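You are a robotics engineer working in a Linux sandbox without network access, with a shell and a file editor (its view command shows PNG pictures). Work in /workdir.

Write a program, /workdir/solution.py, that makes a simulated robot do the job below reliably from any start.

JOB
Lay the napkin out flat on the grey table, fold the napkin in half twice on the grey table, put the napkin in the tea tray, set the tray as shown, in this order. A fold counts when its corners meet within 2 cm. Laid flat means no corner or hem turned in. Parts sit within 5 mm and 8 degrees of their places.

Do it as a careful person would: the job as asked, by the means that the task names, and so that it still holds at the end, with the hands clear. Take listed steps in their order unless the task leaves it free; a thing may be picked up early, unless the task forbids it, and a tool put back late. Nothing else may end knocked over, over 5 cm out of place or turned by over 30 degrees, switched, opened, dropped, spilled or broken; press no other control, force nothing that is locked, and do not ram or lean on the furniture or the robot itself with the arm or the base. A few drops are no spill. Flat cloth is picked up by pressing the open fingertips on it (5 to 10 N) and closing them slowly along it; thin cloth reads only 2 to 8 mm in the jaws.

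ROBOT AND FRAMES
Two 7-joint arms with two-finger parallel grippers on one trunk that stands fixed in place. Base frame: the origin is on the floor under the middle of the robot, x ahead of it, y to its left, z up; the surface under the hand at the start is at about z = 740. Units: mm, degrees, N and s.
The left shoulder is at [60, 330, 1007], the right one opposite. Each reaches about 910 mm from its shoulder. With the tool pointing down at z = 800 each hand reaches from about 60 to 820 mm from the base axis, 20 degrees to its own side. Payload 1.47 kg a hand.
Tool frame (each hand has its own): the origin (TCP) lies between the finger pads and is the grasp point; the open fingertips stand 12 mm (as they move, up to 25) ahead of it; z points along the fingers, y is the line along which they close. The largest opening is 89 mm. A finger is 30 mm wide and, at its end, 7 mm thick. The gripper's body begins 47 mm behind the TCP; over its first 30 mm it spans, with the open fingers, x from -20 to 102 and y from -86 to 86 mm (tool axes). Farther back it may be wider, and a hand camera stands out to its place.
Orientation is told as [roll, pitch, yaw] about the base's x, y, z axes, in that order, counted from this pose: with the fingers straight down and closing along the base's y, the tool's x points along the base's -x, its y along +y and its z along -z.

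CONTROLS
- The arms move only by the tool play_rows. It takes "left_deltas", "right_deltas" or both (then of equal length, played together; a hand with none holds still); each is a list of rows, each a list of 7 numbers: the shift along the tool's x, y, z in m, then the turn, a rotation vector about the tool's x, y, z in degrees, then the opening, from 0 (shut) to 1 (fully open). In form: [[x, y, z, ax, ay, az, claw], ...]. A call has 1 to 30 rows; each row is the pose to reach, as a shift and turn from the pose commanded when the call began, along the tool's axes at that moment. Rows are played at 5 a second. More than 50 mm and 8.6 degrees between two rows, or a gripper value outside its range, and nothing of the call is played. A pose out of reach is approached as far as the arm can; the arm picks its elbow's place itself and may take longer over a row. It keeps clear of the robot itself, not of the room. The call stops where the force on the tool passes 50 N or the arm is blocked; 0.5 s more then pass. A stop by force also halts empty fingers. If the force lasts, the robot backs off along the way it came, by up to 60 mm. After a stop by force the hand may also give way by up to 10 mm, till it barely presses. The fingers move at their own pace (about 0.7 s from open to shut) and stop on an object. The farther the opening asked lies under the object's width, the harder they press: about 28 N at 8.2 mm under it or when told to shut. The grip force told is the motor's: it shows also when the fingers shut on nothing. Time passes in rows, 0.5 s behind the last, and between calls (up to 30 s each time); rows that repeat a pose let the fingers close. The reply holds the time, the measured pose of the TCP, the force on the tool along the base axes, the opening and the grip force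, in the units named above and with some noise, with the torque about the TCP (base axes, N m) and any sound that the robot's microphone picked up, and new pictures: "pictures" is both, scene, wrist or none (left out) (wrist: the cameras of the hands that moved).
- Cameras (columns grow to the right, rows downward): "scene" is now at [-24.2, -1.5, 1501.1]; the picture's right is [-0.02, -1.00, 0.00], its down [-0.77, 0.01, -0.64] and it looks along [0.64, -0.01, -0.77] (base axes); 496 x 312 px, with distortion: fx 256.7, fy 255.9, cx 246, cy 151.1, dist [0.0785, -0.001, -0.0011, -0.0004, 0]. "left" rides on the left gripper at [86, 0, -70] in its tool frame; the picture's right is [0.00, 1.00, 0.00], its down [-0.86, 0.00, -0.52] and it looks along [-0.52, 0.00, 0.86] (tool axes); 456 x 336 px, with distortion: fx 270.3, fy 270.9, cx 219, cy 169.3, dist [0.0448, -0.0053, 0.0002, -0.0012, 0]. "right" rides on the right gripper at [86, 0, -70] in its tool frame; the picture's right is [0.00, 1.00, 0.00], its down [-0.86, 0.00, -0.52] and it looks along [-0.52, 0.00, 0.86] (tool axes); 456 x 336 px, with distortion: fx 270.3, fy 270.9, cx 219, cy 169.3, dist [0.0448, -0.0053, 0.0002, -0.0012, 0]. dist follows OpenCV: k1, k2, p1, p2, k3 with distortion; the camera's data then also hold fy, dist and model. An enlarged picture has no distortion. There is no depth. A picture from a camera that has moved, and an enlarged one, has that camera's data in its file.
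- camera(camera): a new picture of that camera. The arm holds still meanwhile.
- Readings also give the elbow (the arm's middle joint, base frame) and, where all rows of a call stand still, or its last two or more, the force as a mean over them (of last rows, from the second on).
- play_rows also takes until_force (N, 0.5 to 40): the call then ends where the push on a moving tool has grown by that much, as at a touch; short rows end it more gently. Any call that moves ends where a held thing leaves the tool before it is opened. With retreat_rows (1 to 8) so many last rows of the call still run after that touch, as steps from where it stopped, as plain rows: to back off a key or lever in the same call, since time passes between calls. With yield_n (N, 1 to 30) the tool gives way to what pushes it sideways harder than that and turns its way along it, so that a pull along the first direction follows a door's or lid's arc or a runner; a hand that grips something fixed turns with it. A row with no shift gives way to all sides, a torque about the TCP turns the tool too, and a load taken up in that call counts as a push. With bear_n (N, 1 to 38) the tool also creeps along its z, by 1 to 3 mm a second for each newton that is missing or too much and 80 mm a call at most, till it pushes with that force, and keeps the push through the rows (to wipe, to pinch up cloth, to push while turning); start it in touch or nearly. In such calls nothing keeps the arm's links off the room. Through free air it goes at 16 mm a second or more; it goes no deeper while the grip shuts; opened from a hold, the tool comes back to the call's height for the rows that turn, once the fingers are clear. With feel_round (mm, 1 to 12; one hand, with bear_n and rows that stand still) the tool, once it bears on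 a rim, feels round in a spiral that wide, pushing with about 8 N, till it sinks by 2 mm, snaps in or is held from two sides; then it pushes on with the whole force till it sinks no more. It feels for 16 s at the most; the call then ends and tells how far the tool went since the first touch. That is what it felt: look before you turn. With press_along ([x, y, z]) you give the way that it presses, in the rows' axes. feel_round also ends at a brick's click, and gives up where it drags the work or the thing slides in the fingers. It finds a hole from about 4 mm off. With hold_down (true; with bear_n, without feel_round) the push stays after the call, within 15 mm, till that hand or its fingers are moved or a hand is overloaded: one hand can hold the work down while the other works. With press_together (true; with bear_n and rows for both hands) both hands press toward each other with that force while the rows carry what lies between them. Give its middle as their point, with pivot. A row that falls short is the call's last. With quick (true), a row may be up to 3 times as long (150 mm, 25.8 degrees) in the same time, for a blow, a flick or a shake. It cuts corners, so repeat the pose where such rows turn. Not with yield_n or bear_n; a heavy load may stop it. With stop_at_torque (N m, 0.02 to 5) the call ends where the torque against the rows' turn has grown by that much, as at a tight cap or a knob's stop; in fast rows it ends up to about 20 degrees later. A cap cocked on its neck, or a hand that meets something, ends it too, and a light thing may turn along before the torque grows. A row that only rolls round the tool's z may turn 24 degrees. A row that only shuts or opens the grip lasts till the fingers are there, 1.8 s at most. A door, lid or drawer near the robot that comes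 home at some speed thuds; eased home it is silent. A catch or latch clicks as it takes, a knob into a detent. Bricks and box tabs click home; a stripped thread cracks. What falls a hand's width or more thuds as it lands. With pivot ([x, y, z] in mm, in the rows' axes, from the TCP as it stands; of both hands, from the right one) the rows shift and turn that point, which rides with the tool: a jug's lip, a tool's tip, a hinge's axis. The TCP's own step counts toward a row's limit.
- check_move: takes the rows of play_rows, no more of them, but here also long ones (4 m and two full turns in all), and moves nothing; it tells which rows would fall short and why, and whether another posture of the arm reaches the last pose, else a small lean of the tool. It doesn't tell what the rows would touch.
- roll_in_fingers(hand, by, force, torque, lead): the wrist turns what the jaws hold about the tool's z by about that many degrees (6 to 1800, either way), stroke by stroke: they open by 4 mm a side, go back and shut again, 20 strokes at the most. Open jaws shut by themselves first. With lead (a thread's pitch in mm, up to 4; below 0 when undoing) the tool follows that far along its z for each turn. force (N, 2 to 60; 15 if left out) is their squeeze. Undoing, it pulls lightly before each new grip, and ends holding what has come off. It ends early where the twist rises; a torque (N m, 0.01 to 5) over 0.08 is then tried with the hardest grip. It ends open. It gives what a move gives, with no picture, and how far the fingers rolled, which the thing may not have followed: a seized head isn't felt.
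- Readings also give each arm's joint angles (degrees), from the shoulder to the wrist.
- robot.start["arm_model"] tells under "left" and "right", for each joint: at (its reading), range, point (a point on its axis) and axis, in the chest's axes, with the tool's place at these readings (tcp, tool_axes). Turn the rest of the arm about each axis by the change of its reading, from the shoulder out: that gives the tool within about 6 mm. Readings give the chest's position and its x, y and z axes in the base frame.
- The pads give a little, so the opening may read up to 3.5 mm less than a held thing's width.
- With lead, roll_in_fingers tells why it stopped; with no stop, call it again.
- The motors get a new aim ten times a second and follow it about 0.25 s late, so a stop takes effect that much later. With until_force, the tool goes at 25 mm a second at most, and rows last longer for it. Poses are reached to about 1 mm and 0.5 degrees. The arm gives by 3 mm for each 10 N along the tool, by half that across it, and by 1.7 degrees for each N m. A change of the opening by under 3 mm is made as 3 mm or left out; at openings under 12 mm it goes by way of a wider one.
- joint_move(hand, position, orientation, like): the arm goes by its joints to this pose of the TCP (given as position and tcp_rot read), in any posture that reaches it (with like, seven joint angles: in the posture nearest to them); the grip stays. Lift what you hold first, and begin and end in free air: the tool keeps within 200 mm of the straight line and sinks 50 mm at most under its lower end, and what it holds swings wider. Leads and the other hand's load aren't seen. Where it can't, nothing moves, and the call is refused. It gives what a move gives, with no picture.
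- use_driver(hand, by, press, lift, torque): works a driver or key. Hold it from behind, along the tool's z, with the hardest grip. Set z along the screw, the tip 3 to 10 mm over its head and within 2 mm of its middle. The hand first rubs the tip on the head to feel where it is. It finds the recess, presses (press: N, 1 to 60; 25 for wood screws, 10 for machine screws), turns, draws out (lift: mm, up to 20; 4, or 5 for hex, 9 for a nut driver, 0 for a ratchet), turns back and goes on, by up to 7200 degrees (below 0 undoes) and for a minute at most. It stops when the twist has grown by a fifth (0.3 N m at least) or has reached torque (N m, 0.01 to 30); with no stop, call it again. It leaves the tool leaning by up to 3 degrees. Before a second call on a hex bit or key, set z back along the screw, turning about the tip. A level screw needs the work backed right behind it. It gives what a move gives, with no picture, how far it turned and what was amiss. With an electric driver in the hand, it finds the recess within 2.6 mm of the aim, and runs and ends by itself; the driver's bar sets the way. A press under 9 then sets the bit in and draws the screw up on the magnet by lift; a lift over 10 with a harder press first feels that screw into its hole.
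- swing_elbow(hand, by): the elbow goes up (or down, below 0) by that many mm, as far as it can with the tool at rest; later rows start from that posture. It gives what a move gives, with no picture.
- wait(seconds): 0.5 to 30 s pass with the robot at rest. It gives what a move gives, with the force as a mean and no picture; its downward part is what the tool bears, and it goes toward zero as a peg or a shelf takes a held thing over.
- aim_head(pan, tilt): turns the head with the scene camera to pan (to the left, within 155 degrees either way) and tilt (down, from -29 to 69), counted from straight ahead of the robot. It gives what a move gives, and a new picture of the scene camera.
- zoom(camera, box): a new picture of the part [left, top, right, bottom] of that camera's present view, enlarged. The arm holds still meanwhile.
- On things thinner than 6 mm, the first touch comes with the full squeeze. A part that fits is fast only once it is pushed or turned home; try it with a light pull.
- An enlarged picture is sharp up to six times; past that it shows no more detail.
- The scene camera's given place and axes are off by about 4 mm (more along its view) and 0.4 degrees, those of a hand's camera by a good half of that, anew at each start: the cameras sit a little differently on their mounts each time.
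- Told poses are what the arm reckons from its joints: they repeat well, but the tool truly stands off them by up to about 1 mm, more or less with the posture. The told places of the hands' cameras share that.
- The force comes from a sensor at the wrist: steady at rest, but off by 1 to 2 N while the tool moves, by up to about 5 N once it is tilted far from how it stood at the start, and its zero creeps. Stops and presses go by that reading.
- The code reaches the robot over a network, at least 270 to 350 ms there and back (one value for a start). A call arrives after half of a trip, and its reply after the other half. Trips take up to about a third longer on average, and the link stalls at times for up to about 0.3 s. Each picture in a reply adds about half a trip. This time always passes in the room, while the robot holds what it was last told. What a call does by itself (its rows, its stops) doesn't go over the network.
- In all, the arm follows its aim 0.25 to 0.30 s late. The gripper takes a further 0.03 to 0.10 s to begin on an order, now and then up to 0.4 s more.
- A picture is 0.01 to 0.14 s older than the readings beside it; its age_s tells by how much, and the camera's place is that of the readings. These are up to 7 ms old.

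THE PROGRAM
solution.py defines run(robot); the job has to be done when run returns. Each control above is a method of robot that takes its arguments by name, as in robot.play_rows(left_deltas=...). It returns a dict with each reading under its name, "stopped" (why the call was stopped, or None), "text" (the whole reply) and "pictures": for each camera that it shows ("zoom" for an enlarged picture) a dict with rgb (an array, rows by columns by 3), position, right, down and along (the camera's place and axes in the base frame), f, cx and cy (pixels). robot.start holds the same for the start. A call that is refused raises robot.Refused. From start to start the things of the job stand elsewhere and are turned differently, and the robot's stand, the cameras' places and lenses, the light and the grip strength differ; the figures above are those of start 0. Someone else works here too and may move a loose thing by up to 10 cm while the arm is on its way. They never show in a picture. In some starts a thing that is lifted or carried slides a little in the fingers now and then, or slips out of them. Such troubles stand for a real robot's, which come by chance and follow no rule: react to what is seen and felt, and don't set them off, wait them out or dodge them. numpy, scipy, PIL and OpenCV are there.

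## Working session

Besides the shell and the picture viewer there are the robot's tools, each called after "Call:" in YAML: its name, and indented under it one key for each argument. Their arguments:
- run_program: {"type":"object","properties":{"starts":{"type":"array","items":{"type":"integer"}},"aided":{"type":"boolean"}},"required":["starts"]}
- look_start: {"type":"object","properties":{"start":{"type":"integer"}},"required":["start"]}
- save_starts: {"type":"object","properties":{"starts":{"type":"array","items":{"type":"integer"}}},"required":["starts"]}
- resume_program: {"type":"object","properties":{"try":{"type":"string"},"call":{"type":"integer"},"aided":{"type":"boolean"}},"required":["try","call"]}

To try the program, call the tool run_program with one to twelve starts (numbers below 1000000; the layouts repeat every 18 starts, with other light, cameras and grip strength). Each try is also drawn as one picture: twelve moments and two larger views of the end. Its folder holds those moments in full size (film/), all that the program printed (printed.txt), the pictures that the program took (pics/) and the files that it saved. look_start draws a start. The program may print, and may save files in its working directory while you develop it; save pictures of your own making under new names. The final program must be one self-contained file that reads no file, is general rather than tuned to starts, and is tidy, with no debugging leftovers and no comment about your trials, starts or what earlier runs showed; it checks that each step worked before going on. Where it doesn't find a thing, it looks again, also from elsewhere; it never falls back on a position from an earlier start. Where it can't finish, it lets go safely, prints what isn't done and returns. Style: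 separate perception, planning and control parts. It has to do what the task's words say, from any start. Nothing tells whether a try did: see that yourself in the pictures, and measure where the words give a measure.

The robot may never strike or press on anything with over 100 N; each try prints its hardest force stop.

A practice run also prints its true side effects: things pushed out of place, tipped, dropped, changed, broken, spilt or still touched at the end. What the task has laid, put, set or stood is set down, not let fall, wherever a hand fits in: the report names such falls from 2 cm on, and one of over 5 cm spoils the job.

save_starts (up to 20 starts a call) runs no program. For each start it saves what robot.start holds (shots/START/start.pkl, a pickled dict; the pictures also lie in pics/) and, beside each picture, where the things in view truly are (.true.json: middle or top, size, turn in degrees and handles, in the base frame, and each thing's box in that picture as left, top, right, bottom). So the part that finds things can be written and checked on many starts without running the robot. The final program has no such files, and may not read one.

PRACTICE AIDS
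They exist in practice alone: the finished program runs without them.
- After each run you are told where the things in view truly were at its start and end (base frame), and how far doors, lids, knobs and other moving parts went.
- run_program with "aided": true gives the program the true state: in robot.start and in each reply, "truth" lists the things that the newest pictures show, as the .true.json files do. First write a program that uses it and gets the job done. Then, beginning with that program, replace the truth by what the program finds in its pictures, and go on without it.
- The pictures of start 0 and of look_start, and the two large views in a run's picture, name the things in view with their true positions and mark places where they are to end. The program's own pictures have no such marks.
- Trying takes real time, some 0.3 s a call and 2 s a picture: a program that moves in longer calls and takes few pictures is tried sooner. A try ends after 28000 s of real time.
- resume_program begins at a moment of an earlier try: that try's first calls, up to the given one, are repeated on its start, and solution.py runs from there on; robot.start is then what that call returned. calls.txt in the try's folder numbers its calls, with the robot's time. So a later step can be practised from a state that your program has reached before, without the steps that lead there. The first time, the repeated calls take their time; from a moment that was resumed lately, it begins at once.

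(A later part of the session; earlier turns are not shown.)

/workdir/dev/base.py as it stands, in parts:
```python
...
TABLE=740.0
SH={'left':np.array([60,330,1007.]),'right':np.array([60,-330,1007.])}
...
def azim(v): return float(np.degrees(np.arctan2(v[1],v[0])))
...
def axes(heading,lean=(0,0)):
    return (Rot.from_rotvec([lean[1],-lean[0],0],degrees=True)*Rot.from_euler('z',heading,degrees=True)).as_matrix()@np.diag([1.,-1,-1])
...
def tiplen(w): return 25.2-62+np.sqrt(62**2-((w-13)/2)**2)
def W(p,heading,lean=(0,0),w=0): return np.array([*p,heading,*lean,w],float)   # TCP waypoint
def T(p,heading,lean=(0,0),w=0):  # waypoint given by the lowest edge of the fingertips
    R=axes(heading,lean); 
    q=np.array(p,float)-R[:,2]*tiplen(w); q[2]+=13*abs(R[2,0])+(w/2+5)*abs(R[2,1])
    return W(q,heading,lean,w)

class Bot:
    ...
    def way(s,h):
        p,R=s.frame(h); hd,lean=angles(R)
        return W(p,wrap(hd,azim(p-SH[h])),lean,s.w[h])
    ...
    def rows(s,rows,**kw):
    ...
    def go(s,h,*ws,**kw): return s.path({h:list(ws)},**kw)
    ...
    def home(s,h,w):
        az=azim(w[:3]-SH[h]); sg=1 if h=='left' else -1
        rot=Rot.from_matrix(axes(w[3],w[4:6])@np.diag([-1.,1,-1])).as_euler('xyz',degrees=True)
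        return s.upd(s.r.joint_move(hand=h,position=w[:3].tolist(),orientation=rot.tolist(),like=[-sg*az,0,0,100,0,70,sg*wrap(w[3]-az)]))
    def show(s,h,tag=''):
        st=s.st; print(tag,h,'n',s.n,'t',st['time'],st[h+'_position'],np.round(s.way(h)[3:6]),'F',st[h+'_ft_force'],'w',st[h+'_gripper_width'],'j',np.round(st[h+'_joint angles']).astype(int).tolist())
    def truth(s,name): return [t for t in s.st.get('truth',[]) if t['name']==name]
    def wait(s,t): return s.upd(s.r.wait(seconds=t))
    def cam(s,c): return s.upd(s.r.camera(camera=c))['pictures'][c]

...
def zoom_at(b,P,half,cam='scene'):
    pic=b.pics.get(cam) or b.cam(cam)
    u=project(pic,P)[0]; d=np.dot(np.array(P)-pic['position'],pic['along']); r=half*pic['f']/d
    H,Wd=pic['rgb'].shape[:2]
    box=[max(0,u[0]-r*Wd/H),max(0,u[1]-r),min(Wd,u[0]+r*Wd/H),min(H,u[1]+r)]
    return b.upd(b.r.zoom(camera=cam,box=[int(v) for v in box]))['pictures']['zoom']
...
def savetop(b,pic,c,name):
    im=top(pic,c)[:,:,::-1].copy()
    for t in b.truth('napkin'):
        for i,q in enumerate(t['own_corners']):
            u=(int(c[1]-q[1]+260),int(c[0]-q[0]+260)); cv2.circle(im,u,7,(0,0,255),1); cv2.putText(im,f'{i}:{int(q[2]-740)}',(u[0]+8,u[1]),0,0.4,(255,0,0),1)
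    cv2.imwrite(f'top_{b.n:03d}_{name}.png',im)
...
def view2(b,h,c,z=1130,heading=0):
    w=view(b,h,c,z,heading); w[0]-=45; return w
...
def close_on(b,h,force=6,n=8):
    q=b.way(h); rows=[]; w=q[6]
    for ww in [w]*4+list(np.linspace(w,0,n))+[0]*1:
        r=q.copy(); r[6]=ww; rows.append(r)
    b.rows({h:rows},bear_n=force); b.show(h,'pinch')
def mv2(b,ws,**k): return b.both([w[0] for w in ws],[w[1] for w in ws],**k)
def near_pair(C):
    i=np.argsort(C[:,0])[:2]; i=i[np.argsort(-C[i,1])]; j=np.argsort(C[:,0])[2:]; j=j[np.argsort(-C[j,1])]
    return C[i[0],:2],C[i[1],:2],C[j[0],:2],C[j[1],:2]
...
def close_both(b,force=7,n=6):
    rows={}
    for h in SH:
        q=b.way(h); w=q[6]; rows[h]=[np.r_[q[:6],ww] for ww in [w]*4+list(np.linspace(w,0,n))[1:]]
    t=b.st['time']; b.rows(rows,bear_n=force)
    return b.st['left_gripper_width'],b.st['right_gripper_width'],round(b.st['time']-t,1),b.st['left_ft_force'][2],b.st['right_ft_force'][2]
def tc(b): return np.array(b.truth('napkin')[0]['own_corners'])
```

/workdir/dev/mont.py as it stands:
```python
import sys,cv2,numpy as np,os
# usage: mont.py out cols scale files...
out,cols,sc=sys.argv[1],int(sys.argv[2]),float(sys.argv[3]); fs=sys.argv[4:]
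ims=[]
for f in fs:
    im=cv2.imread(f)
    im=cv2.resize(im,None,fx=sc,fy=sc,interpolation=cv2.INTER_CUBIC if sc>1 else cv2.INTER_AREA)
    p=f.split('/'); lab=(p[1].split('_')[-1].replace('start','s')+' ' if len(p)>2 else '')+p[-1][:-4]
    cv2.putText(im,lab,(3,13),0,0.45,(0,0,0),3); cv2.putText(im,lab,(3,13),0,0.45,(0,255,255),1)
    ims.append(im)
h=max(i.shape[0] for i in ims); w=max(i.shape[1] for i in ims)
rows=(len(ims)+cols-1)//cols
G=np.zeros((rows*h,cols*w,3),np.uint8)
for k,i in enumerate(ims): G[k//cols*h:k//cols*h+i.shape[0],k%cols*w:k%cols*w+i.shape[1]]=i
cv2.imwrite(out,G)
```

View /workdir/tmp/a.png

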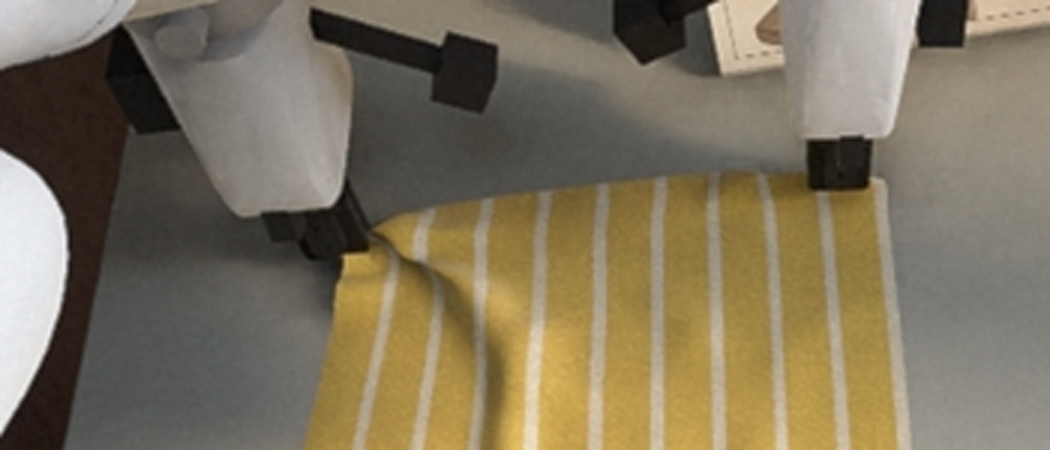

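```bash
cd /workdir; cat > dev/e1.py <<'E'
def run(robot):
    b=Bot(robot)
    C=tc(b); L,R,FL,FR=near_pair(C)
    e=L-R; e/=np.linalg.norm(e); n=np.array([e[1],-e[0]]); a=azim(e)
    b.go('left',W([450,400,1000],0,(0,0),40))
    for h,P,hd,d,w in (('right',R+20*e,a+180,26,40),('left',L-20*e,a,26,40)):
        p=P+n*(d-w/2)
        b.go(h,T([*p,TABLE+60],hd,(0,0),w),T([*p,TABLE+5],hd,(0,0),w),T([*p,TABLE+2],hd,(0,0),w))
        q=b.way(h); last=w
        for ww in [40,28,20,14,0]:
            q=b.way(h)
            b.rows({h:[np.r_[q[:6],x] for x in ([last]*4 if ww==40 else [])+[last,(last+ww)/2,ww]]},bear_n=7); last=ww; b.show(h)
            robot.zoom(camera=h,box=[144,140,294,250])
        b.go(h,T([*p,TABLE+25],hd,(0,0),0)); robot.zoom(camera=h,box=[144,140,294,250])
E
cat dev/base.py dev/e1.py > solution.py
```

```text
(no output)
```

Call:
resume_program:
  try: "runs/008_start1"
  call: 21
  aided: true

```text
start 1: the program ran to its end; ended at 97 s after 27 calls; force stops 0; side effects: tt cloth is still touched; picture: runs/014_start1/film.png
truly, at the start (base frame, mm): napkin middle [562.0, 254.0, 758.0], its own corners [[488.0, 256.0, 741.0], [553.0, 337.0, 747.0], [694.0, 296.0, 741.0], [535.0, 155.0, 741.0]], 33% lying open; grey table top [700.0, -185.0, 740.0], turned 90.0 degrees; tea tray top [642.0, -423.0, 745.0], turned -92.0 degrees; tea tray middle [644.0, -373.0, 749.0], turned -92.0 degrees; red saucer middle [444.0, -207.0, 756.0], turned -89.0 degrees; green tea beaker middle [446.0, -354.0, 774.0], turned -89.0 degrees; red saucer middle [445.0, -282.0, 756.0], turned -89.0 degrees; green tea beaker middle [447.0, -422.0, 774.0], turned -89.0 degrees; copper tea caddy middle [456.0, -545.0, 774.0], turned 178.0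 degrees; cup board middle [446.0, -346.0, 744.0], turned -89.0 degrees
truly, at the end (base frame, mm): napkin middle [546.0, 154.0, 745.0], its own corners [[404.0, 31.0, 744.0], [436.0, 292.0, 751.0], [686.0, 299.0, 743.0], [686.0, 13.0, 741.0]], 90% lying open; tea tray top [642.0, -423.0, 745.0], turned -92.0 degrees; tea tray middle [644.0, -373.0, 749.0], turned -92.0 degrees; red saucer middle [444.0, -207.0, 756.0], turned -89.0 degrees; green tea beaker middle [446.0, -354.0, 774.0], turned -89.0 degrees; red saucer middle [445.0, -282.0, 756.0], turned -89.0 degrees; green tea beaker middle [447.0, -422.0, 774.0], turned -89.0 degrees; copper tea caddy middle [456.0, -545.0, 774.0], turned 178.0 degrees; cup board middle [446.0, -346.0, 744.0], turned -89.0 degrees
 right n 3 t 64.5 [429.9, 37.7, 764.5] [-94.   0.   0.] F [0.4, -0.9, 6.5] w 40.7 j [20, 30, 25, 116, -21, 37, 154]
 right n 4 t 66.6 [430.6, 38.3, 766.0] [-94.   0.   0.] F [1.2, -1.0, 8.4] w 28.8 j [20, 30, 25, 116, -20, 38, 153]
 right n 5 t 68.5 [430.6, 38.5, 766.3] [-94.   0.   0.] F [1.2, 0.0, 7.6] w 20.0 j [20, 30, 25, 116, -20, 37, 153]
 right n 6 t 70.6 [430.3, 38.3, 766.3] [-94.   0.   0.] F [-0.2, -0.6, 7.4] w 14.0 j [21, 30, 25, 116, -20, 38, 153]
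 right n 7 t 72.9 [430.0, 38.0, 765.8] [-94.   0.   0.] F [0.7, -0.6, 7.5] w 1.5 j [20, 30, 25, 116, -20, 38, 153]
 left n 10 t 80.9 [446.5, 289.0, 765.3] [86.  0. -0.] F [-1.2, 0.4, 7.8] w 40.5 j [39, 10, -31, 146, 13, 26, 83]
 left n 11 t 83.2 [447.5, 288.6, 766.3] [86.  0.  0.] F [0.5, 0.0, 6.9] w 28.4 j [39, 10, -31, 146, 12, 26, 84]
 left n 12 t 85.4 [447.4, 288.5, 766.5] [87.  0. -0.] F [-0.7, 0.2, 7.7] w 19.6 j [39, 10, -31, 146, 12, 26, 84]
 left n 13 t 87.5 [447.0, 288.4, 766.4] [86.  0. -0.] F [0.1, 0.1, 6.7] w 14.0 j [39, 10, -31, 146, 12, 26, 83]
 left n 14 t 94.4 [447.8, 288.0, 766.2] [86.  0. -0.] F [0.5, 0.3, 7.0] w 7.1 j [39, 10, -31, 146, 12, 26, 83]
```

```bash
cd /workdir; d=$(ls -d runs/* | tail -1); python3 dev/mont.py tmp/a.png 6 0.6 $(ls $d/pics/*zoom.png | tail -12)
```

```text
(no output)
```

View /workdir/tmp/a.png

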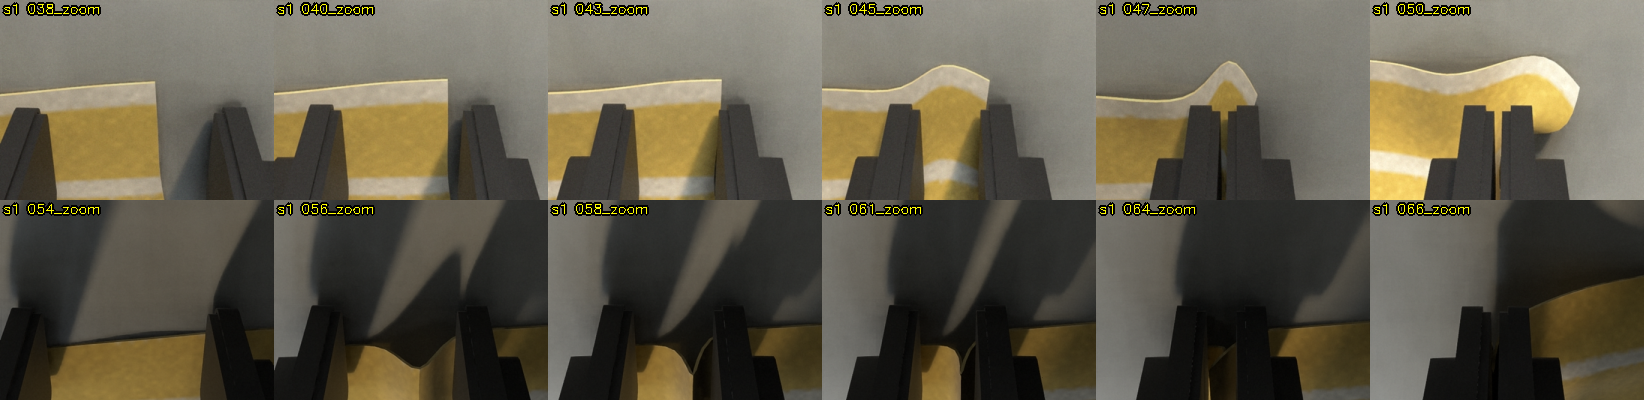

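```bash
cd /workdir; cat >> dev/base.py <<'E'
def balls(w):
    R=axes(w[3],w[4:6]); o=w[6]/2
    L=[(0,s*(o+4),8,18) for s in(-1,1)]+[(0,s*(o+22),-40,26) for s in(-1,1)]+[(0,s*28,z,42) for z in(-80,-125) for s in(-1,1)]+[(92,0,-78,26),(62,0,-110,16),(-55,0,-150,25),(0,0,-170,48),(0,0,-220,52),(0,0,-265,55)]
    L=np.array(L,float); return w[:3]+L[:,:3]@R.T,L[:,3]
def gap(a,c):
    (P,r),(Q,s)=balls(a),balls(c)
    return (np.linalg.norm(P[:,None]-Q[None],axis=2)-r[:,None]-s[None]).min()
_rows=Bot.rows
def rows_checked(s,rows,**kw):
    N=len(next(iter(rows.values()))); cur={h:s.way(h) for h in SH}
    g=min(gap(*[rows[h][i] if h in rows else cur[h] for h in SH]) for i in range(N))
    if g<5: raise RuntimeError(f'hands would meet {g:.0f}')
    return _rows(s,rows,**kw)
Bot.rows=rows_checked
E
cat > dev/e1.py <<'E'
def run(robot):
    b=Bot(robot); x0=365; cy=-185; ym=cy+300
    def grab(d,w,tilt,f,n_):
      for k in range(4):
        L,R,FL,FR=near_pair(tc(b))
        e=L-R; e/=np.linalg.norm(e); n=np.array([e[1],-e[0]]); a=azim(e)
        pL=L-14*e+n*(d-w/2); pR=R+14*e+n*(d-w/2)
        def pair(s,z,w=0,ln=0): return T([*(pL+n*s),TABLE+z],a+180,ln*n,w),T([*(pR+n*s),TABLE+z],a,ln*n,w)
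        mv2(b,[pair(0,50,w,tilt),pair(0,6,w,tilt),pair(0,2,w,tilt)])
        r=close_both(b,f,n_); print(' pinch',d,w,tilt,f,n_,r)
        if min(r[:2])>1: return pair,np.linalg.norm(pL-pR)/2
        b.rows({h:[np.r_[b.way(h)[:6],x] for x in [0,15,30,w,w]] for h in SH},bear_n=4)
        mv2(b,[pair(0,30,w,tilt)])
        d,w,tilt,f,n_=34,32,0,7,10
      raise RuntimeError
    rel={'plain15':[(0,15,0),(0,15,40),(0,15,40),(0,80,40)],
         'wipe4':[(0,5,0),(0,5,0),(8,4,20),(8,4,20),(35,4,20),(45,40,20),(45,80,20)],
         'plain28':[(0,28,0),(0,28,40),(0,28,40),(0,80,40)],
         'wipe8':[(0,8,0),(0,8,0),(8,8,20),(8,8,20),(35,8,20),(45,40,20),(45,80,20)]}
    for name,*pp in [('wipe4',26,36,2,7,10),('wipe8',26,36,2,7,10),('plain28',24,34,2,7,10),('plain15',22,32,2,7,10),('wipe4',32,30,0,7,10),('wipe8',32,30,0,7,10),('plain28',32,30,0,7,10)]:
        b.home('left',W([480,280,900],-90,(0,0),b.w['left']))
        pair,hw=grab(*pp)
        def pr(u,z,w=0,ln=0,hw=hw): return T([x0+u,ym+hw,TABLE+z],-90,(ln,0),w),T([x0+u,ym-hw,TABLE+z],90,(ln,0),w)
        mv2(b,[pair(20,60),pr(100,250),pr(-40,320),pr(-40,200),pr(0,120),pr(150,50),pr(300,25,0,10)],step=40)
        C=tc(b); print(' held',(C[np.argsort(-C[:,0])[:2]]-[x0+300,ym,765]).tolist(),b.st['left_gripper_width'],b.st['right_gripper_width'])
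        mv2(b,[pr(305+s,z,w,10) for s,z,w in rel[name]],step=12)
        c=np.array([x0+170,ym]); b.go('right',W([480,-200,900],90,(0,0),40)); b.go('left',view2(b,'left',c+[30,0],1150)); savetop(b,b.cam('left'),c,name)
        C=tc(b); print(name,b.n,(C[np.argsort(-C[:,0])]-[x0+305,ym,740]).astype(int).tolist(),b.truth('napkin')[0]['lies_open'],b.truth('napkin')[0]['top_z'])
E
cat dev/base.py dev/e1.py > solution.py
```

```text
(no output)
```

Call:
resume_program:
  try: "runs/008_start1"
  call: 21
  aided: true

```text
start 1: the program ran to its end; ended at 348 s after 76 calls; force stops 0; side effects: none; picture: runs/015_start1/film.png
truly, at the start (base frame, mm): napkin middle [562.0, 254.0, 758.0], its own corners [[488.0, 256.0, 741.0], [553.0, 337.0, 747.0], [694.0, 296.0, 741.0], [535.0, 155.0, 741.0]], 33% lying open; grey table top [700.0, -185.0, 740.0], turned 90.0 degrees; tea tray top [642.0, -423.0, 745.0], turned -92.0 degrees; tea tray middle [644.0, -373.0, 749.0], turned -92.0 degrees; red saucer middle [444.0, -207.0, 756.0], turned -89.0 degrees; green tea beaker middle [446.0, -354.0, 774.0], turned -89.0 degrees; red saucer middle [445.0, -282.0, 756.0], turned -89.0 degrees; green tea beaker middle [447.0, -422.0, 774.0], turned -89.0 degrees; copper tea caddy middle [456.0, -545.0, 774.0], turned 178.0 degrees; cup board middle [446.0, -346.0, 744.0], turned -89.0 degrees
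truly, at the end (base frame, mm): napkin middle [573.0, 120.0, 741.0], its own corners [[662.0, -27.0, 754.0], [672.0, 260.0, 746.0], [434.0, 274.0, 741.0], [428.0, -23.0, 741.0]], 90% lying open; grey table top [700.0, -185.0, 740.0], turned 90.0 degrees; tea tray top [642.0, -423.0, 745.0], turned -92.0 degrees; tea tray middle [644.0, -373.0, 749.0], turned -92.0 degrees; red saucer middle [444.0, -207.0, 756.0], turned -89.0 degrees; green tea beaker middle [446.0, -354.0, 774.0], turned -89.0 degrees; red saucer middle [445.0, -282.0, 756.0], turned -89.0 degrees; green tea beaker middle [447.0, -422.0, 774.0], turned -89.0 degrees; copper tea caddy middle [456.0, -545.0, 774.0], turned 178.0 degrees; cup board middle [446.0, -346.0, 744.0], turned -89.0 degrees; tea tray leaflet middle [892.0, -109.0, 873.0], turned -87.0 degrees
 pinch 26 36 2 7 10 (2.0, 1.5, 6.1, 6.7, 5.5)
 held [[-3.0, 142.0, -3.0], [-5.0, -141.0, -2.0]] 2.0 1.5
wipe4 8 [[48, -141, 10], [23, 144, 14], [-237, -150, 18], [-255, 137, 1]] 0.98 758.0
 pinch 26 36 2 7 10 (2.0, 1.5, 9.2, 6.6, 6.0)
 held [[-3.0, 147.0, -4.0], [-6.0, -139.0, 19.0]] 2.0 1.5
wipe8 16 [[72, -149, 3], [43, 143, 13], [-222, -175, 1], [-241, 118, 1]] 1.0 753.0
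 pinch 24 34 2 7 10 (2.0, 1.5, 10.3, 7.0, 6.4)
 held [[-3.0, 146.0, -3.0], [-13.0, -134.0, -12.0]] 2.0 1.5
plain28 24 [[17, 139, 16], [15, -147, 14], [-262, 152, 1], [-267, -144, 3]] 0.98 756.0
 pinch 22 32 2 7 10 (0.0, 7.1, 8.6, 6.5, 6.7)
 pinch 34 32 0 7 10 (1.5, 0.0, 5.4, 7.4, 8.1)
 pinch 34 32 0 7 10 (2.0, 0.0, 8.4, 7.2, 6.9)
 pinch 34 32 0 7 10 (2.4, 1.5, 5.0, 8.3, 7.2)
 held [[-3.0, -144.0, 0.0], [-13.0, 142.0, -23.0]] 1.5 1.5
plain15 44 [[-4, -144, 17], [-14, 143, 11], [-251, 154, 1], [-259, -139, 1]] 0.9 757.0
 pinch 32 30 0 7 10 (1.5, 2.0, 5.1, 5.3, 6.8)
 held [[-3.0, -148.0, -2.0], [-19.0, 112.0, -17.0]] 1.5 2.0
wipe4 52 [[22, -147, 13], [-14, 108, 14], [-262, -151, 1], [-266, 143, 1]] 0.97 754.0
 pinch 32 30 0 7 10 (1.3, 2.0, 14.7, 7.5, 6.2)
 held [[-2.0, -144.0, 0.0], [-6.0, 138.0, -15.0]] 1.3 2.0
wipe8 60 [[14, 137, 14], [11, -148, 18], [-261, -161, 1], [-272, 133, 1]] 0.98 758.0
 pinch 32 30 0 7 10 (2.0, 0.0, 10.1, 8.1, 5.6)
 pinch 34 32 0 7 10 (2.4, 0.0, 13.6, 5.6, 8.1)
 pinch 34 32 0 7 10 (2.0, 1.5, 6.5, 7.9, 8.3)
 held [[-4.0, 144.0, -16.0], [-10.0, -145.0, -14.0]] 2.0 1.5
plain28 76 [[2, 145, 6], [-8, -142, 14], [-236, 159, 1], [-242, -138, 1]] 0.9 754.0
```

```bash
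cd /workdir; d=$(ls -d runs/* | tail -1); python3 dev/mont.py tmp/a.png 4 0.7 $d/top*png; tail -1 $d/calls.txt
```

```text
97 347.8 s camera
```

View /workdir/tmp/a.png

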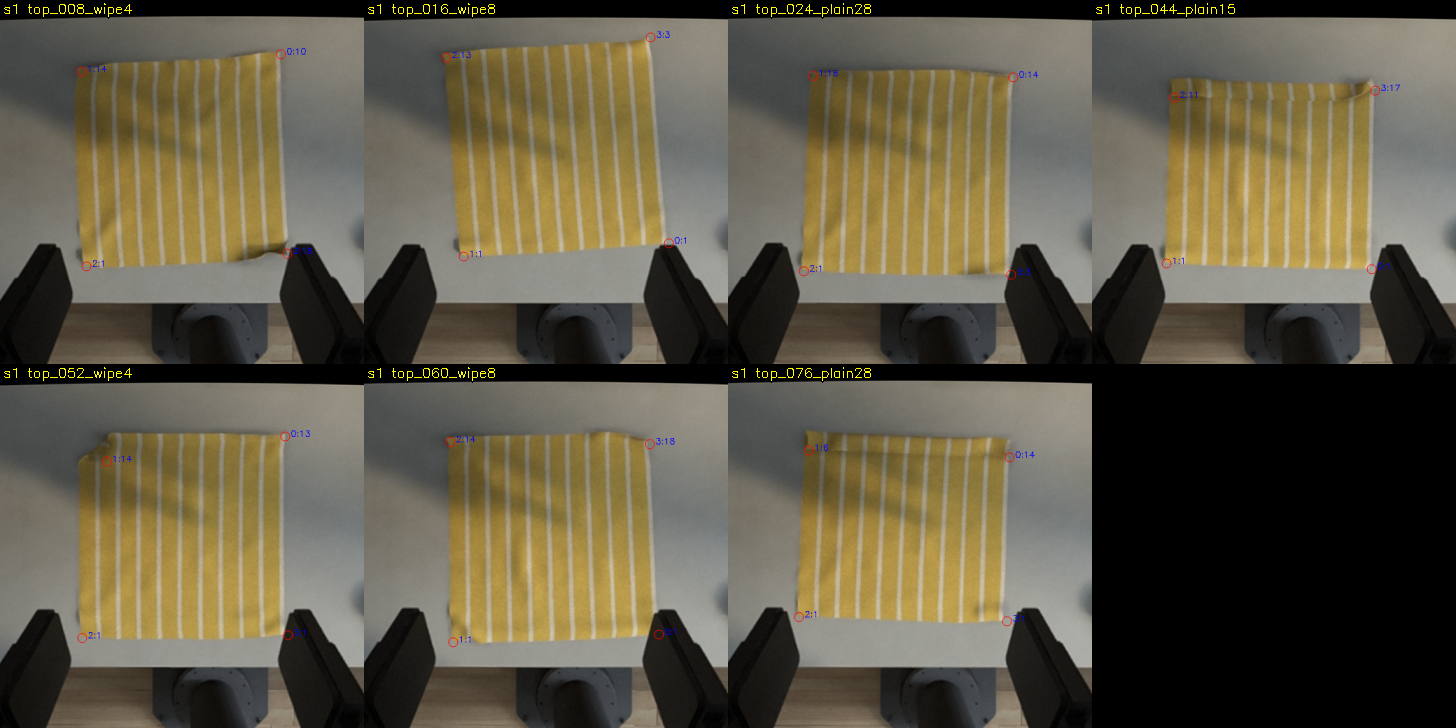

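```bash
cd /workdir; cat >> dev/base.py <<'E'
def rel(b,o,tag): 
    t=b.truth('napkin')[0]; print(tag,b.n,(np.array(t['own_corners'])-o).astype(int).tolist(),t['lies_open'],t['top_z'])
def look(b,c,name='a'):
    b.go('right',W([480,-200,900],90,(0,0),40)); b.go('left',view2(b,'left',c+[30,0],1150)); savetop(b,b.cam('left'),c,name); rel(b,[0,0,740],name); return tc(b)
E
cat > dev/e1.py <<'E'
def run(robot):
    b=Bot(robot); x0=365; cy=-185; ym=cy+300; c=np.array([x0+190,ym]); O=[0,0,740]
    rel(b,O,'start'); b.wait(20); rel(b,O,'waited')
    d,w,tilt=25,35,2
    b.go('left',W([480,280,900],-90,(0,0),w))
    L,R,FL,FR=near_pair(tc(b))
    e=L-R; e/=np.linalg.norm(e); n=np.array([e[1],-e[0]]); a=azim(e)
    pL=L-14*e+n*(d-w/2); pR=R+14*e+n*(d-w/2)
    def pair(s,z,w=0,ln=0): return T([*(pL+n*s),TABLE+z],a+180,ln*n,w),T([*(pR+n*s),TABLE+z],a,ln*n,w)
    mv2(b,[pair(0,50,w,tilt),pair(0,6,w,tilt),pair(0,2,w,tilt)])
    print(close_both(b,7,10)); rel(b,O,'pinched')
    C=tc(b); _,_,FL,FR=near_pair(C); S=((FL+FR-pL-pR)/2)@n-12; print('S',S,'tips',pL+n*S,pR+n*S)
    mv2(b,[pair(25,40),pair(100,100),pair(180,95),pair(S-15,35,0,10),pair(S,20,0,10)],step=25); rel(b,O,'held')
    mv2(b,[pair(S,20,40,10),pair(S,20,40,10),pair(S,80,40,10)],step=15)
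    C=look(b,c,'fold1')
    # second fold, one hand
    i=np.argsort(-C[:,1]); FL=C[i[:2],:2].mean(0); FR=C[i[2:],:2].mean(0)
    e=FL-FR; e/=np.linalg.norm(e); n=np.array([e[1],-e[0]]); a=azim(n)
    d,w=28,38
    p=FL-n*70-e*(d-w/2)
    def one(s,z,w=0,ln=0): return T([*(p-e*s),TABLE+z],a,-ln*e,w)
    b.go('left',one(0,60,w,3),one(0,8,w,3),one(0,4,w,3),pictures='wrist')
    close_on(b,'left',7,10); b.cam('left'); rel(b,O,'pinched')
    b.go('left',one(25,40),pictures='wrist'); rel(b,O,'lift')
    S=(p-FR)@e-12
    b.go('left',one(100,100),step=25,pictures='wrist'); zoom_at(b,[*c,760],200)
    b.go('left',one(180,95),one(S-15,35,0,10),one(S,22,0,10),step=25,pictures='wrist'); rel(b,O,'held')
    b.go('left',one(S,22,40,10),one(S,22,40,10),one(S,80,40,10),step=15)
    C=look(b,c,'fold2')
E
cat dev/base.py dev/e1.py > solution.py
```

```text
(no output)
```

Call:
resume_program:
  try: "runs/015_start1"
  call: 45
  aided: true

```text
start 1: the program ran to its end; ended at 231 s after 21 calls; force stops 0; side effects: none; picture: runs/016_start1/film.png
truly, at the start (base frame, mm): napkin middle [562.0, 254.0, 758.0], its own corners [[488.0, 256.0, 741.0], [553.0, 337.0, 747.0], [694.0, 296.0, 741.0], [535.0, 155.0, 741.0]], 33% lying open; grey table top [700.0, -185.0, 740.0], turned 90.0 degrees; tea tray top [642.0, -423.0, 745.0], turned -92.0 degrees; tea tray middle [644.0, -373.0, 749.0], turned -92.0 degrees; red saucer middle [444.0, -207.0, 756.0], turned -89.0 degrees; green tea beaker middle [446.0, -354.0, 774.0], turned -89.0 degrees; red saucer middle [445.0, -282.0, 756.0], turned -89.0 degrees; green tea beaker middle [447.0, -422.0, 774.0], turned -89.0 degrees; copper tea caddy middle [456.0, -545.0, 774.0], turned 178.0 degrees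; cup board middle [446.0, -346.0, 744.0], turned -89.0 degrees
truly, at the end (base frame, mm): napkin middle [621.0, 58.0, 747.0], its own corners [[688.0, -15.0, 741.0], [705.0, 110.0, 743.0], [671.0, -49.0, 754.0], [670.0, -9.0, 745.0]], 31% lying open; grey table top [700.0, -185.0, 740.0], turned 90.0 degrees; tea tray top [642.0, -423.0, 745.0], turned -92.0 degrees; tea tray middle [644.0, -373.0, 749.0], turned -92.0 degrees; red saucer middle [444.0, -207.0, 756.0], turned -89.0 degrees; green tea beaker middle [446.0, -354.0, 774.0], turned -89.0 degrees; red saucer middle [445.0, -282.0, 756.0], turned -89.0 degrees; green tea beaker middle [447.0, -422.0, 774.0], turned -89.0 degrees; copper tea caddy middle [456.0, -545.0, 774.0], turned 178.0 degrees; cup board middle [446.0, -346.0, 744.0], turned -89.0 degrees; tea tray leaflet middle [892.0, -109.0, 873.0], turned -87.0 degrees
start 0 [[685, -32, 14], [687, 254, 16], [408, 267, 1], [403, -29, 3]] 0.98 756.0
waited 1 [[685, -32, 14], [687, 254, 16], [408, 267, 1], [403, -29, 3]] 0.98 756.0
(2.0, 2.8, 15.0, 6.6, 5.5)
pinched 4 [[674, -29, 14], [670, 259, 16], [418, 260, 10], [410, -19, 1]] 0.93 756.0
S 247.02954504098375 tips [662.25678683 248.70312463] [657.72969234 -19.30086922]
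held 5 [[675, -27, 14], [667, 261, 16], [659, 258, 27], [657, -26, 17]] 0.47 769.0
fold1 9 [[685, -27, 6], [683, 261, 7], [690, 253, 10], [669, -24, 9]] 0.5 756.0
pinch left n 11 t 217.8 [618.2, 250.6, 766.3] [-2. -0. -3.] F [-1.1, -0.9, 7.6] w 2.8 j [30, 37, -26, 105, 26, 44, -12]
pinched 12 [[687, -15, 4], [657, 266, 19], [667, 258, 46], [671, -12, 9]] 0.46 786.0
lift 13 [[687, -15, 4], [674, 273, 12], [668, 221, 76], [671, -11, 9]] 0.48 816.0
held 17 [[688, -15, 3], [704, 110, 3], [664, -11, 58], [672, -11, 8]] 0.28 798.0
fold2 21 [[688, -15, 1], [705, 110, 3], [671, -49, 14], [670, -9, 5]] 0.31 775.0
```

```bash
cd /workdir; d=$(ls -d runs/* | tail -1); python3 dev/mont.py tmp/a.png 4 0.75 $(ls $d/pics/*{left,zoom}.png | sort | tail -7 | head -6) $d/top*png; tail -1 $d/calls.txt
```

```text
66 230.7 s camera
```

View /workdir/tmp/a.png

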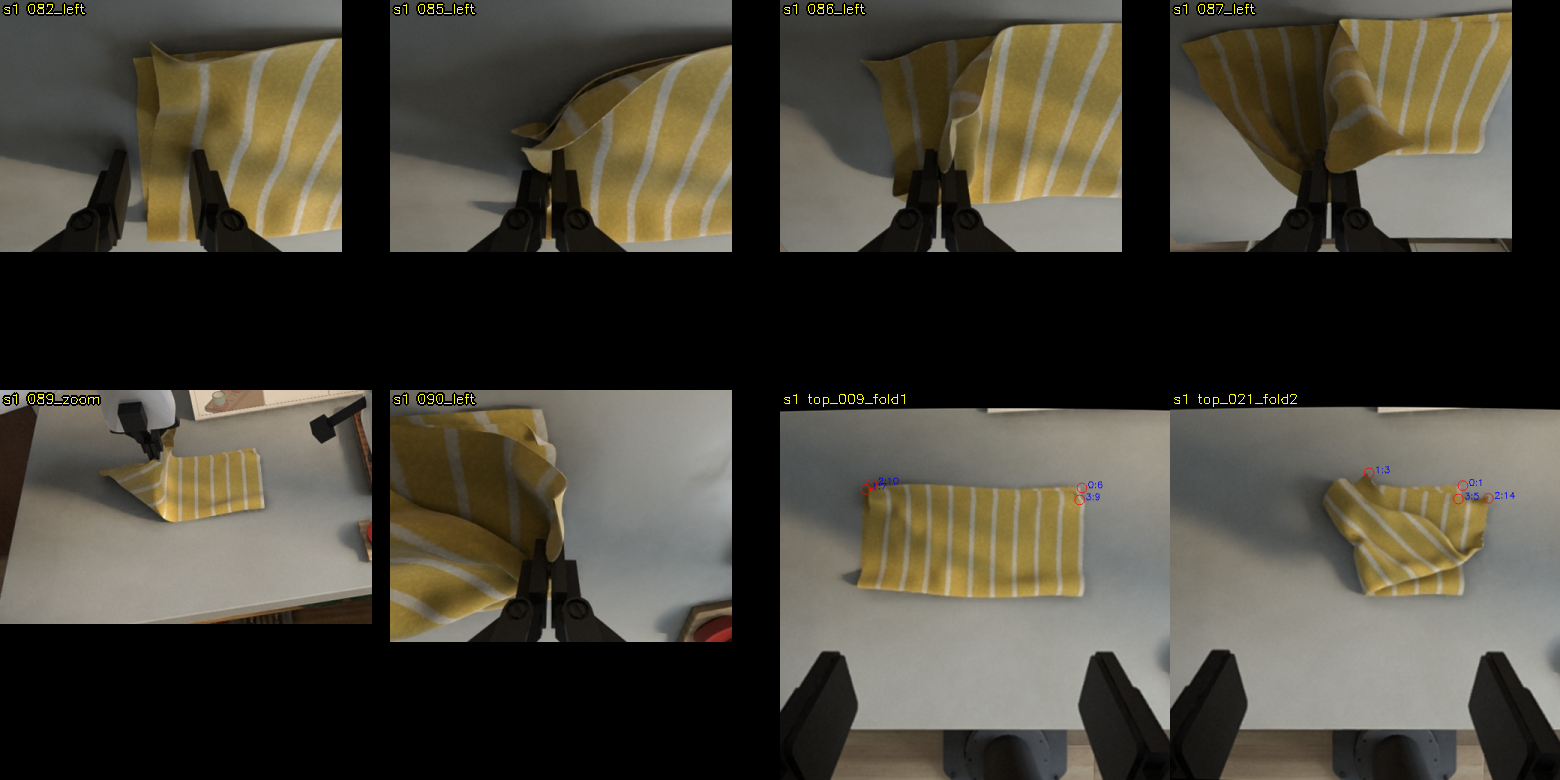

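```bash
cd /workdir; cat >> dev/base.py <<'E'
def gather(b,h,force=7,n=12):
    q=b.way(h); w=q[6]; z=axes(q[3],q[4:6])[:,2]
    rows=[np.r_[q[:3]-z*(tiplen(ww)-tiplen(w)),q[3:6],ww] for ww in list(np.linspace(w,0,n))]
    t=b.st['time']
    b.rows({h:[q]*3},bear_n=force); print('   pressed F',b.st[h+'_ft_force'],'torque',np.round(axes(q[3],q[4:6]).T@b.st[h+'_torque'],2),'z',b.st[h+'_position'][2]-tiplen(w)-TABLE)
    q=b.way(h)
    rows=[np.r_[q[:3]-z*(tiplen(ww)-tiplen(w)),q[3:6],ww] for ww in list(np.linspace(w,0,n))]
    b.rows({h:rows},bear_n=force)
    print('   gather w',b.st[h+'_gripper_width'],'F',b.st[h+'_ft_force'],'dt',round(b.st['time']-t,1))
def spread(C):
    return round(max(np.linalg.norm(a-c) for a in C for c in C),1)
E
cat > dev/e1.py <<'E'
def run(robot):
    b=Bot(robot); x0=365; cy=-185; ym=cy+300; c=np.array([x0+190,ym]); O=[0,0,740]
    C=tc(b)
    i=np.argsort(-C[:,1]); FL=C[i[:2],:2].mean(0); FR=C[i[2:],:2].mean(0)
    e=FL-FR; e/=np.linalg.norm(e); n=np.array([e[1],-e[0]]); a=azim(n)
    w=60
    p=(FL+FR)/2-n*60
    def one(s,z,w=0,ln=0): return T([*(p-e*s),TABLE+z],a,-ln*e,w)
    b.go('left',one(0,60,w),one(0,8,w),one(0,4,w),pictures='wrist')
    gather(b,'left'); b.cam('left'); rel(b,O,'pinched')
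    b.go('left',one(0,60),pictures='wrist'); rel(b,O,'lift')
    b.go('left',one(-40,150),step=25); zoom_at(b,[*c,800],200); rel(b,O,'lift')
    b.go('left',one(-10,125),one(30,80,0,-10),step=15); zoom_at(b,[*c,800],200); rel(b,O,'drag')
    b.go('left',one(80,35,0,-20),one(110,12,0,-30),step=15,pictures='wrist'); rel(b,O,'held')
    b.go('left',one(110,12,40,-30),one(110,12,40,-30),one(130,80,40,-30),step=15)
    C=look(b,c,'fold2'); print(spread(C))
E
cat dev/base.py dev/e1.py > solution.py
```

```text
(no output)
```

Call:
resume_program:
  try: "runs/016_start1"
  call: 54
  aided: true

```text
start 1: the program ran to its end; ended at 231 s after 15 calls; force stops 0; side effects: none; picture: runs/017_start1/film.png
truly, at the start (base frame, mm): napkin middle [562.0, 254.0, 758.0], its own corners [[488.0, 256.0, 741.0], [553.0, 337.0, 747.0], [694.0, 296.0, 741.0], [535.0, 155.0, 741.0]], 33% lying open; grey table top [700.0, -185.0, 740.0], turned 90.0 degrees; tea tray top [642.0, -423.0, 745.0], turned -92.0 degrees; tea tray middle [644.0, -373.0, 749.0], turned -92.0 degrees; red saucer middle [444.0, -207.0, 756.0], turned -89.0 degrees; green tea beaker middle [446.0, -354.0, 774.0], turned -89.0 degrees; red saucer middle [445.0, -282.0, 756.0], turned -89.0 degrees; green tea beaker middle [447.0, -422.0, 774.0], turned -89.0 degrees; copper tea caddy middle [456.0, -545.0, 774.0], turned 178.0 degrees; cup board middle [446.0, -346.0, 744.0], turned -89.0 degrees
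truly, at the end (base frame, mm): napkin middle [615.0, 84.0, 754.0], its own corners [[626.0, 39.0, 740.0], [598.0, 215.0, 753.0], [690.0, 123.0, 755.0], [653.0, 103.0, 741.0]], 28% lying open; grey table top [700.0, -185.0, 740.0], turned 90.0 degrees; tea tray top [642.0, -423.0, 745.0], turned -92.0 degrees; tea tray middle [644.0, -373.0, 749.0], turned -92.0 degrees; red saucer middle [444.0, -207.0, 756.0], turned -89.0 degrees; green tea beaker middle [446.0, -354.0, 774.0], turned -89.0 degrees; red saucer middle [445.0, -282.0, 756.0], turned -89.0 degrees; green tea beaker middle [447.0, -422.0, 774.0], turned -89.0 degrees; copper tea caddy middle [456.0, -545.0, 774.0], turned 178.0 degrees; cup board middle [446.0, -346.0, 744.0], turned -89.0 degrees; tea tray leaflet middle [892.0, -109.0, 873.0], turned -87.0 degrees
   pressed F [-1.4, 0.4, 7.1] torque [ 0.05 -0.03 -0.01] z 1.9262255032841722
   gather w 11.2 F [-0.5, -1.5, 7.1] dt 6.7
pinched 4 [[687, -8, 5], [684, 242, 8], [691, 231, 6], [671, -3, 9]] 0.42 769.0
lift 5 [[684, -4, 8], [679, 243, 11], [702, 204, 3], [669, 13, 10]] 0.41 814.0
lift 8 [[625, 51, 11], [666, 241, 13], [676, 172, 29], [653, 121, 27]] 0.22 908.0
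drag 10 [[627, 47, 3], [651, 245, 12], [678, 175, 2], [654, 109, 1]] 0.26 837.0
held 11 [[626, 39, 0], [598, 214, 13], [689, 121, 19], [653, 103, 1]] 0.27 785.0
NOTE 12 left hand out of reach, approached as far as the arm can: row 4 (row 4: the arm is stretched; short by 8.0 mm and 0.0 degrees)
fold2 15 [[626, 39, 0], [598, 215, 13], [690, 123, 15], [653, 103, 1]] 0.28 786.0
178.7
```

```bash
cd /workdir; d=$(ls -d runs/* | tail -1); python3 dev/mont.py tmp/a.png 4 0.75 $(ls $d/pics/*{left,zoom}.png | sort | tail -7 | head -6) $d/top*png; tail -1 $d/calls.txt
```

```text
69 231.1 s camera
```

View /workdir/tmp/a.png

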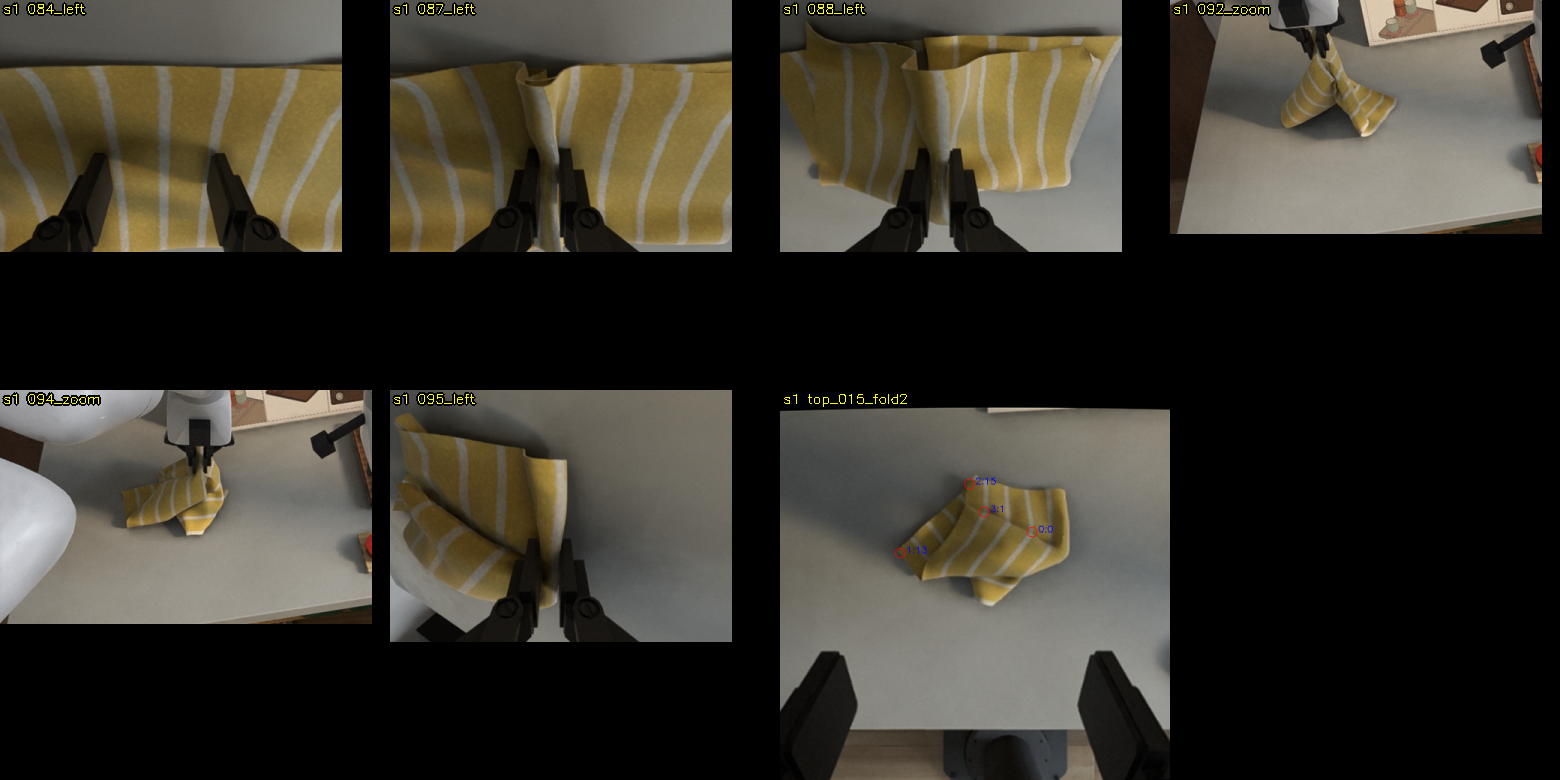

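```bash
cd /workdir; cat >> dev/base.py <<'E'
def tq(b,h):
    q=b.way(h); return (axes(q[3],q[4:6]).T@b.st[h+'_torque'])[0]
E
cat > dev/e1.py <<'E'
def run(robot):
    b=Bot(robot); x0=365; cy=-185; ym=cy+300; c=np.array([x0+190,ym]); O=[0,0,740]
    b.go('left',W([600,330,900],0,(0,0),40))
    for h,sg,d,w in (('left',1,32,38),('right',-1,32,38)):
        C=tc(b); i=np.argsort(-sg*C[:,1])[:2]; y=sg*np.max(sg*C[i,1]); x=C[i,0].min()
        e=np.array([0,sg]); p=np.array([x-18,y])-e*(d-w/2)
        def one(s,z,w=0,ln=0): return T([*(p-e*s),TABLE+z],0,-ln*e,w)
        b.go(h,one(0,60,w),one(0,8,w),one(0,4,w))
        b.wait(0.5); t0=tq(b,h)
        for tl in (0,1.5,2.5,3.5,4.5,3):
            q=one(0,1.5,w,tl); b.rows({h:[q]*4},bear_n=7); print(h,tl,round(tq(b,h)-t0,3),b.st[h+'_ft_force'],b.st[h+'_tcp_rot'],round(b.st[h+'_position'][2]-tiplen(w)-TABLE,1))
        robot.zoom(camera=h,box=[144,120,294,230]); last=w
        for ww in [28,20,14,0]:
            q=b.way(h)
            b.rows({h:[np.r_[q[:6],x] for x in [last,(last+ww)/2,ww]]},bear_n=7); last=ww
            robot.zoom(camera=h,box=[144,120,294,230])
        print('w',b.st[h+'_gripper_width'])
        b.go(h,one(10,40)); robot.zoom(camera=h,box=[144,120,294,230]); rel(b,O,'lift'); print('w',b.st[h+'_gripper_width'])
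E
cat dev/base.py dev/e1.py > solution.py
```

```text
(no output)
```

Call:
resume_program:
  try: "runs/016_start1"
  call: 54
  aided: true

```text
start 1: the program ran to its end; ended at 264 s after 39 calls; force stops 0; side effects: tt cloth is still touched; picture: runs/018_start1/film.png
truly, at the start (base frame, mm): napkin middle [562.0, 254.0, 758.0], its own corners [[488.0, 256.0, 741.0], [553.0, 337.0, 747.0], [694.0, 296.0, 741.0], [535.0, 155.0, 741.0]], 33% lying open; grey table top [700.0, -185.0, 740.0], turned 90.0 degrees; tea tray top [642.0, -423.0, 745.0], turned -92.0 degrees; tea tray middle [644.0, -373.0, 749.0], turned -92.0 degrees; red saucer middle [444.0, -207.0, 756.0], turned -89.0 degrees; green tea beaker middle [446.0, -354.0, 774.0], turned -89.0 degrees; red saucer middle [445.0, -282.0, 756.0], turned -89.0 degrees; green tea beaker middle [447.0, -422.0, 774.0], turned -89.0 degrees; copper tea caddy middle [456.0, -545.0, 774.0], turned 178.0 degrees; cup board middle [446.0, -346.0, 744.0], turned -89.0 degrees
truly, at the end (base frame, mm): napkin middle [626.0, 123.0, 752.0], its own corners [[689.0, -16.0, 743.0], [690.0, 270.0, 751.0], [686.0, 240.0, 776.0], [668.0, 5.0, 788.0]], 46% lying open; grey table top [700.0, -185.0, 740.0], turned 90.0 degrees; tea tray middle [644.0, -373.0, 749.0], turned -92.0 degrees; red saucer middle [444.0, -207.0, 756.0], turned -89.0 degrees; green tea beaker middle [446.0, -354.0, 774.0], turned -89.0 degrees; red saucer middle [445.0, -282.0, 756.0], turned -89.0 degrees; green tea beaker middle [447.0, -422.0, 774.0], turned -89.0 degrees; tea tray leaflet middle [892.0, -109.0, 873.0], turned -87.0 degrees; cup board middle [446.0, -346.0, 744.0], turned -89.0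 degrees
left 0 -0.15 [-1.4, -1.1, 7.2] [0.3, 0.4, -179.9] 1.7
left 1.5 -0.16 [0.4, -0.3, 6.1] [1.4, 0.1, -179.9] 1.6
left 2.5 -0.01 [-0.4, 0.3, 6.7] [2.2, -0.1, -179.8] 1.4
left 3.5 0.13 [-0.3, 0.5, 6.6] [3.3, -0.1, 179.7] 1.8
left 4.5 0.17 [-2.5, 0.7, 7.4] [4.3, 0.0, -179.7] 2.2
left 3 0.15 [-2.0, 0.2, 6.1] [3.4, -0.1, 179.9] 2.0
w 2.0
lift 14 [[693, -15, 3], [683, 274, 11], [686, 240, 36], [678, -11, 8]] 0.47 797.0
w 2.0
right 0 0.09 [-1.9, -0.5, 7.7] [-0.5, 0.5, 179.9] 1.3
right 1.5 0.14 [0.4, 0.4, 6.5] [-1.2, 0.0, 180.0] 1.6
right 2.5 -0.07 [-0.4, -0.2, 7.4] [-2.1, 0.1, 180.0] 1.4
right 3.5 -0.181 [0.2, -0.5, 6.8] [-3.5, -0.1, -179.6] 1.8
right 4.5 -0.2 [-0.7, -1.8, 6.5] [-4.4, -0.1, 179.8] 2.1
right 3 -0.16 [-1.9, -1.6, 6.5] [-3.1, 0.0, 179.7] 1.5
w 7.1
lift 27 [[689, -16, 3], [690, 270, 11], [686, 240, 36], [668, 5, 48]] 0.46 798.0
w 2.0
```

```bash
cd /workdir; d=$(ls -d runs/* | tail -1); python3 dev/mont.py tmp/a.png 6 0.6 $(ls $d/pics/*zoom.png | tail -12)
```

```text
(no output)
```

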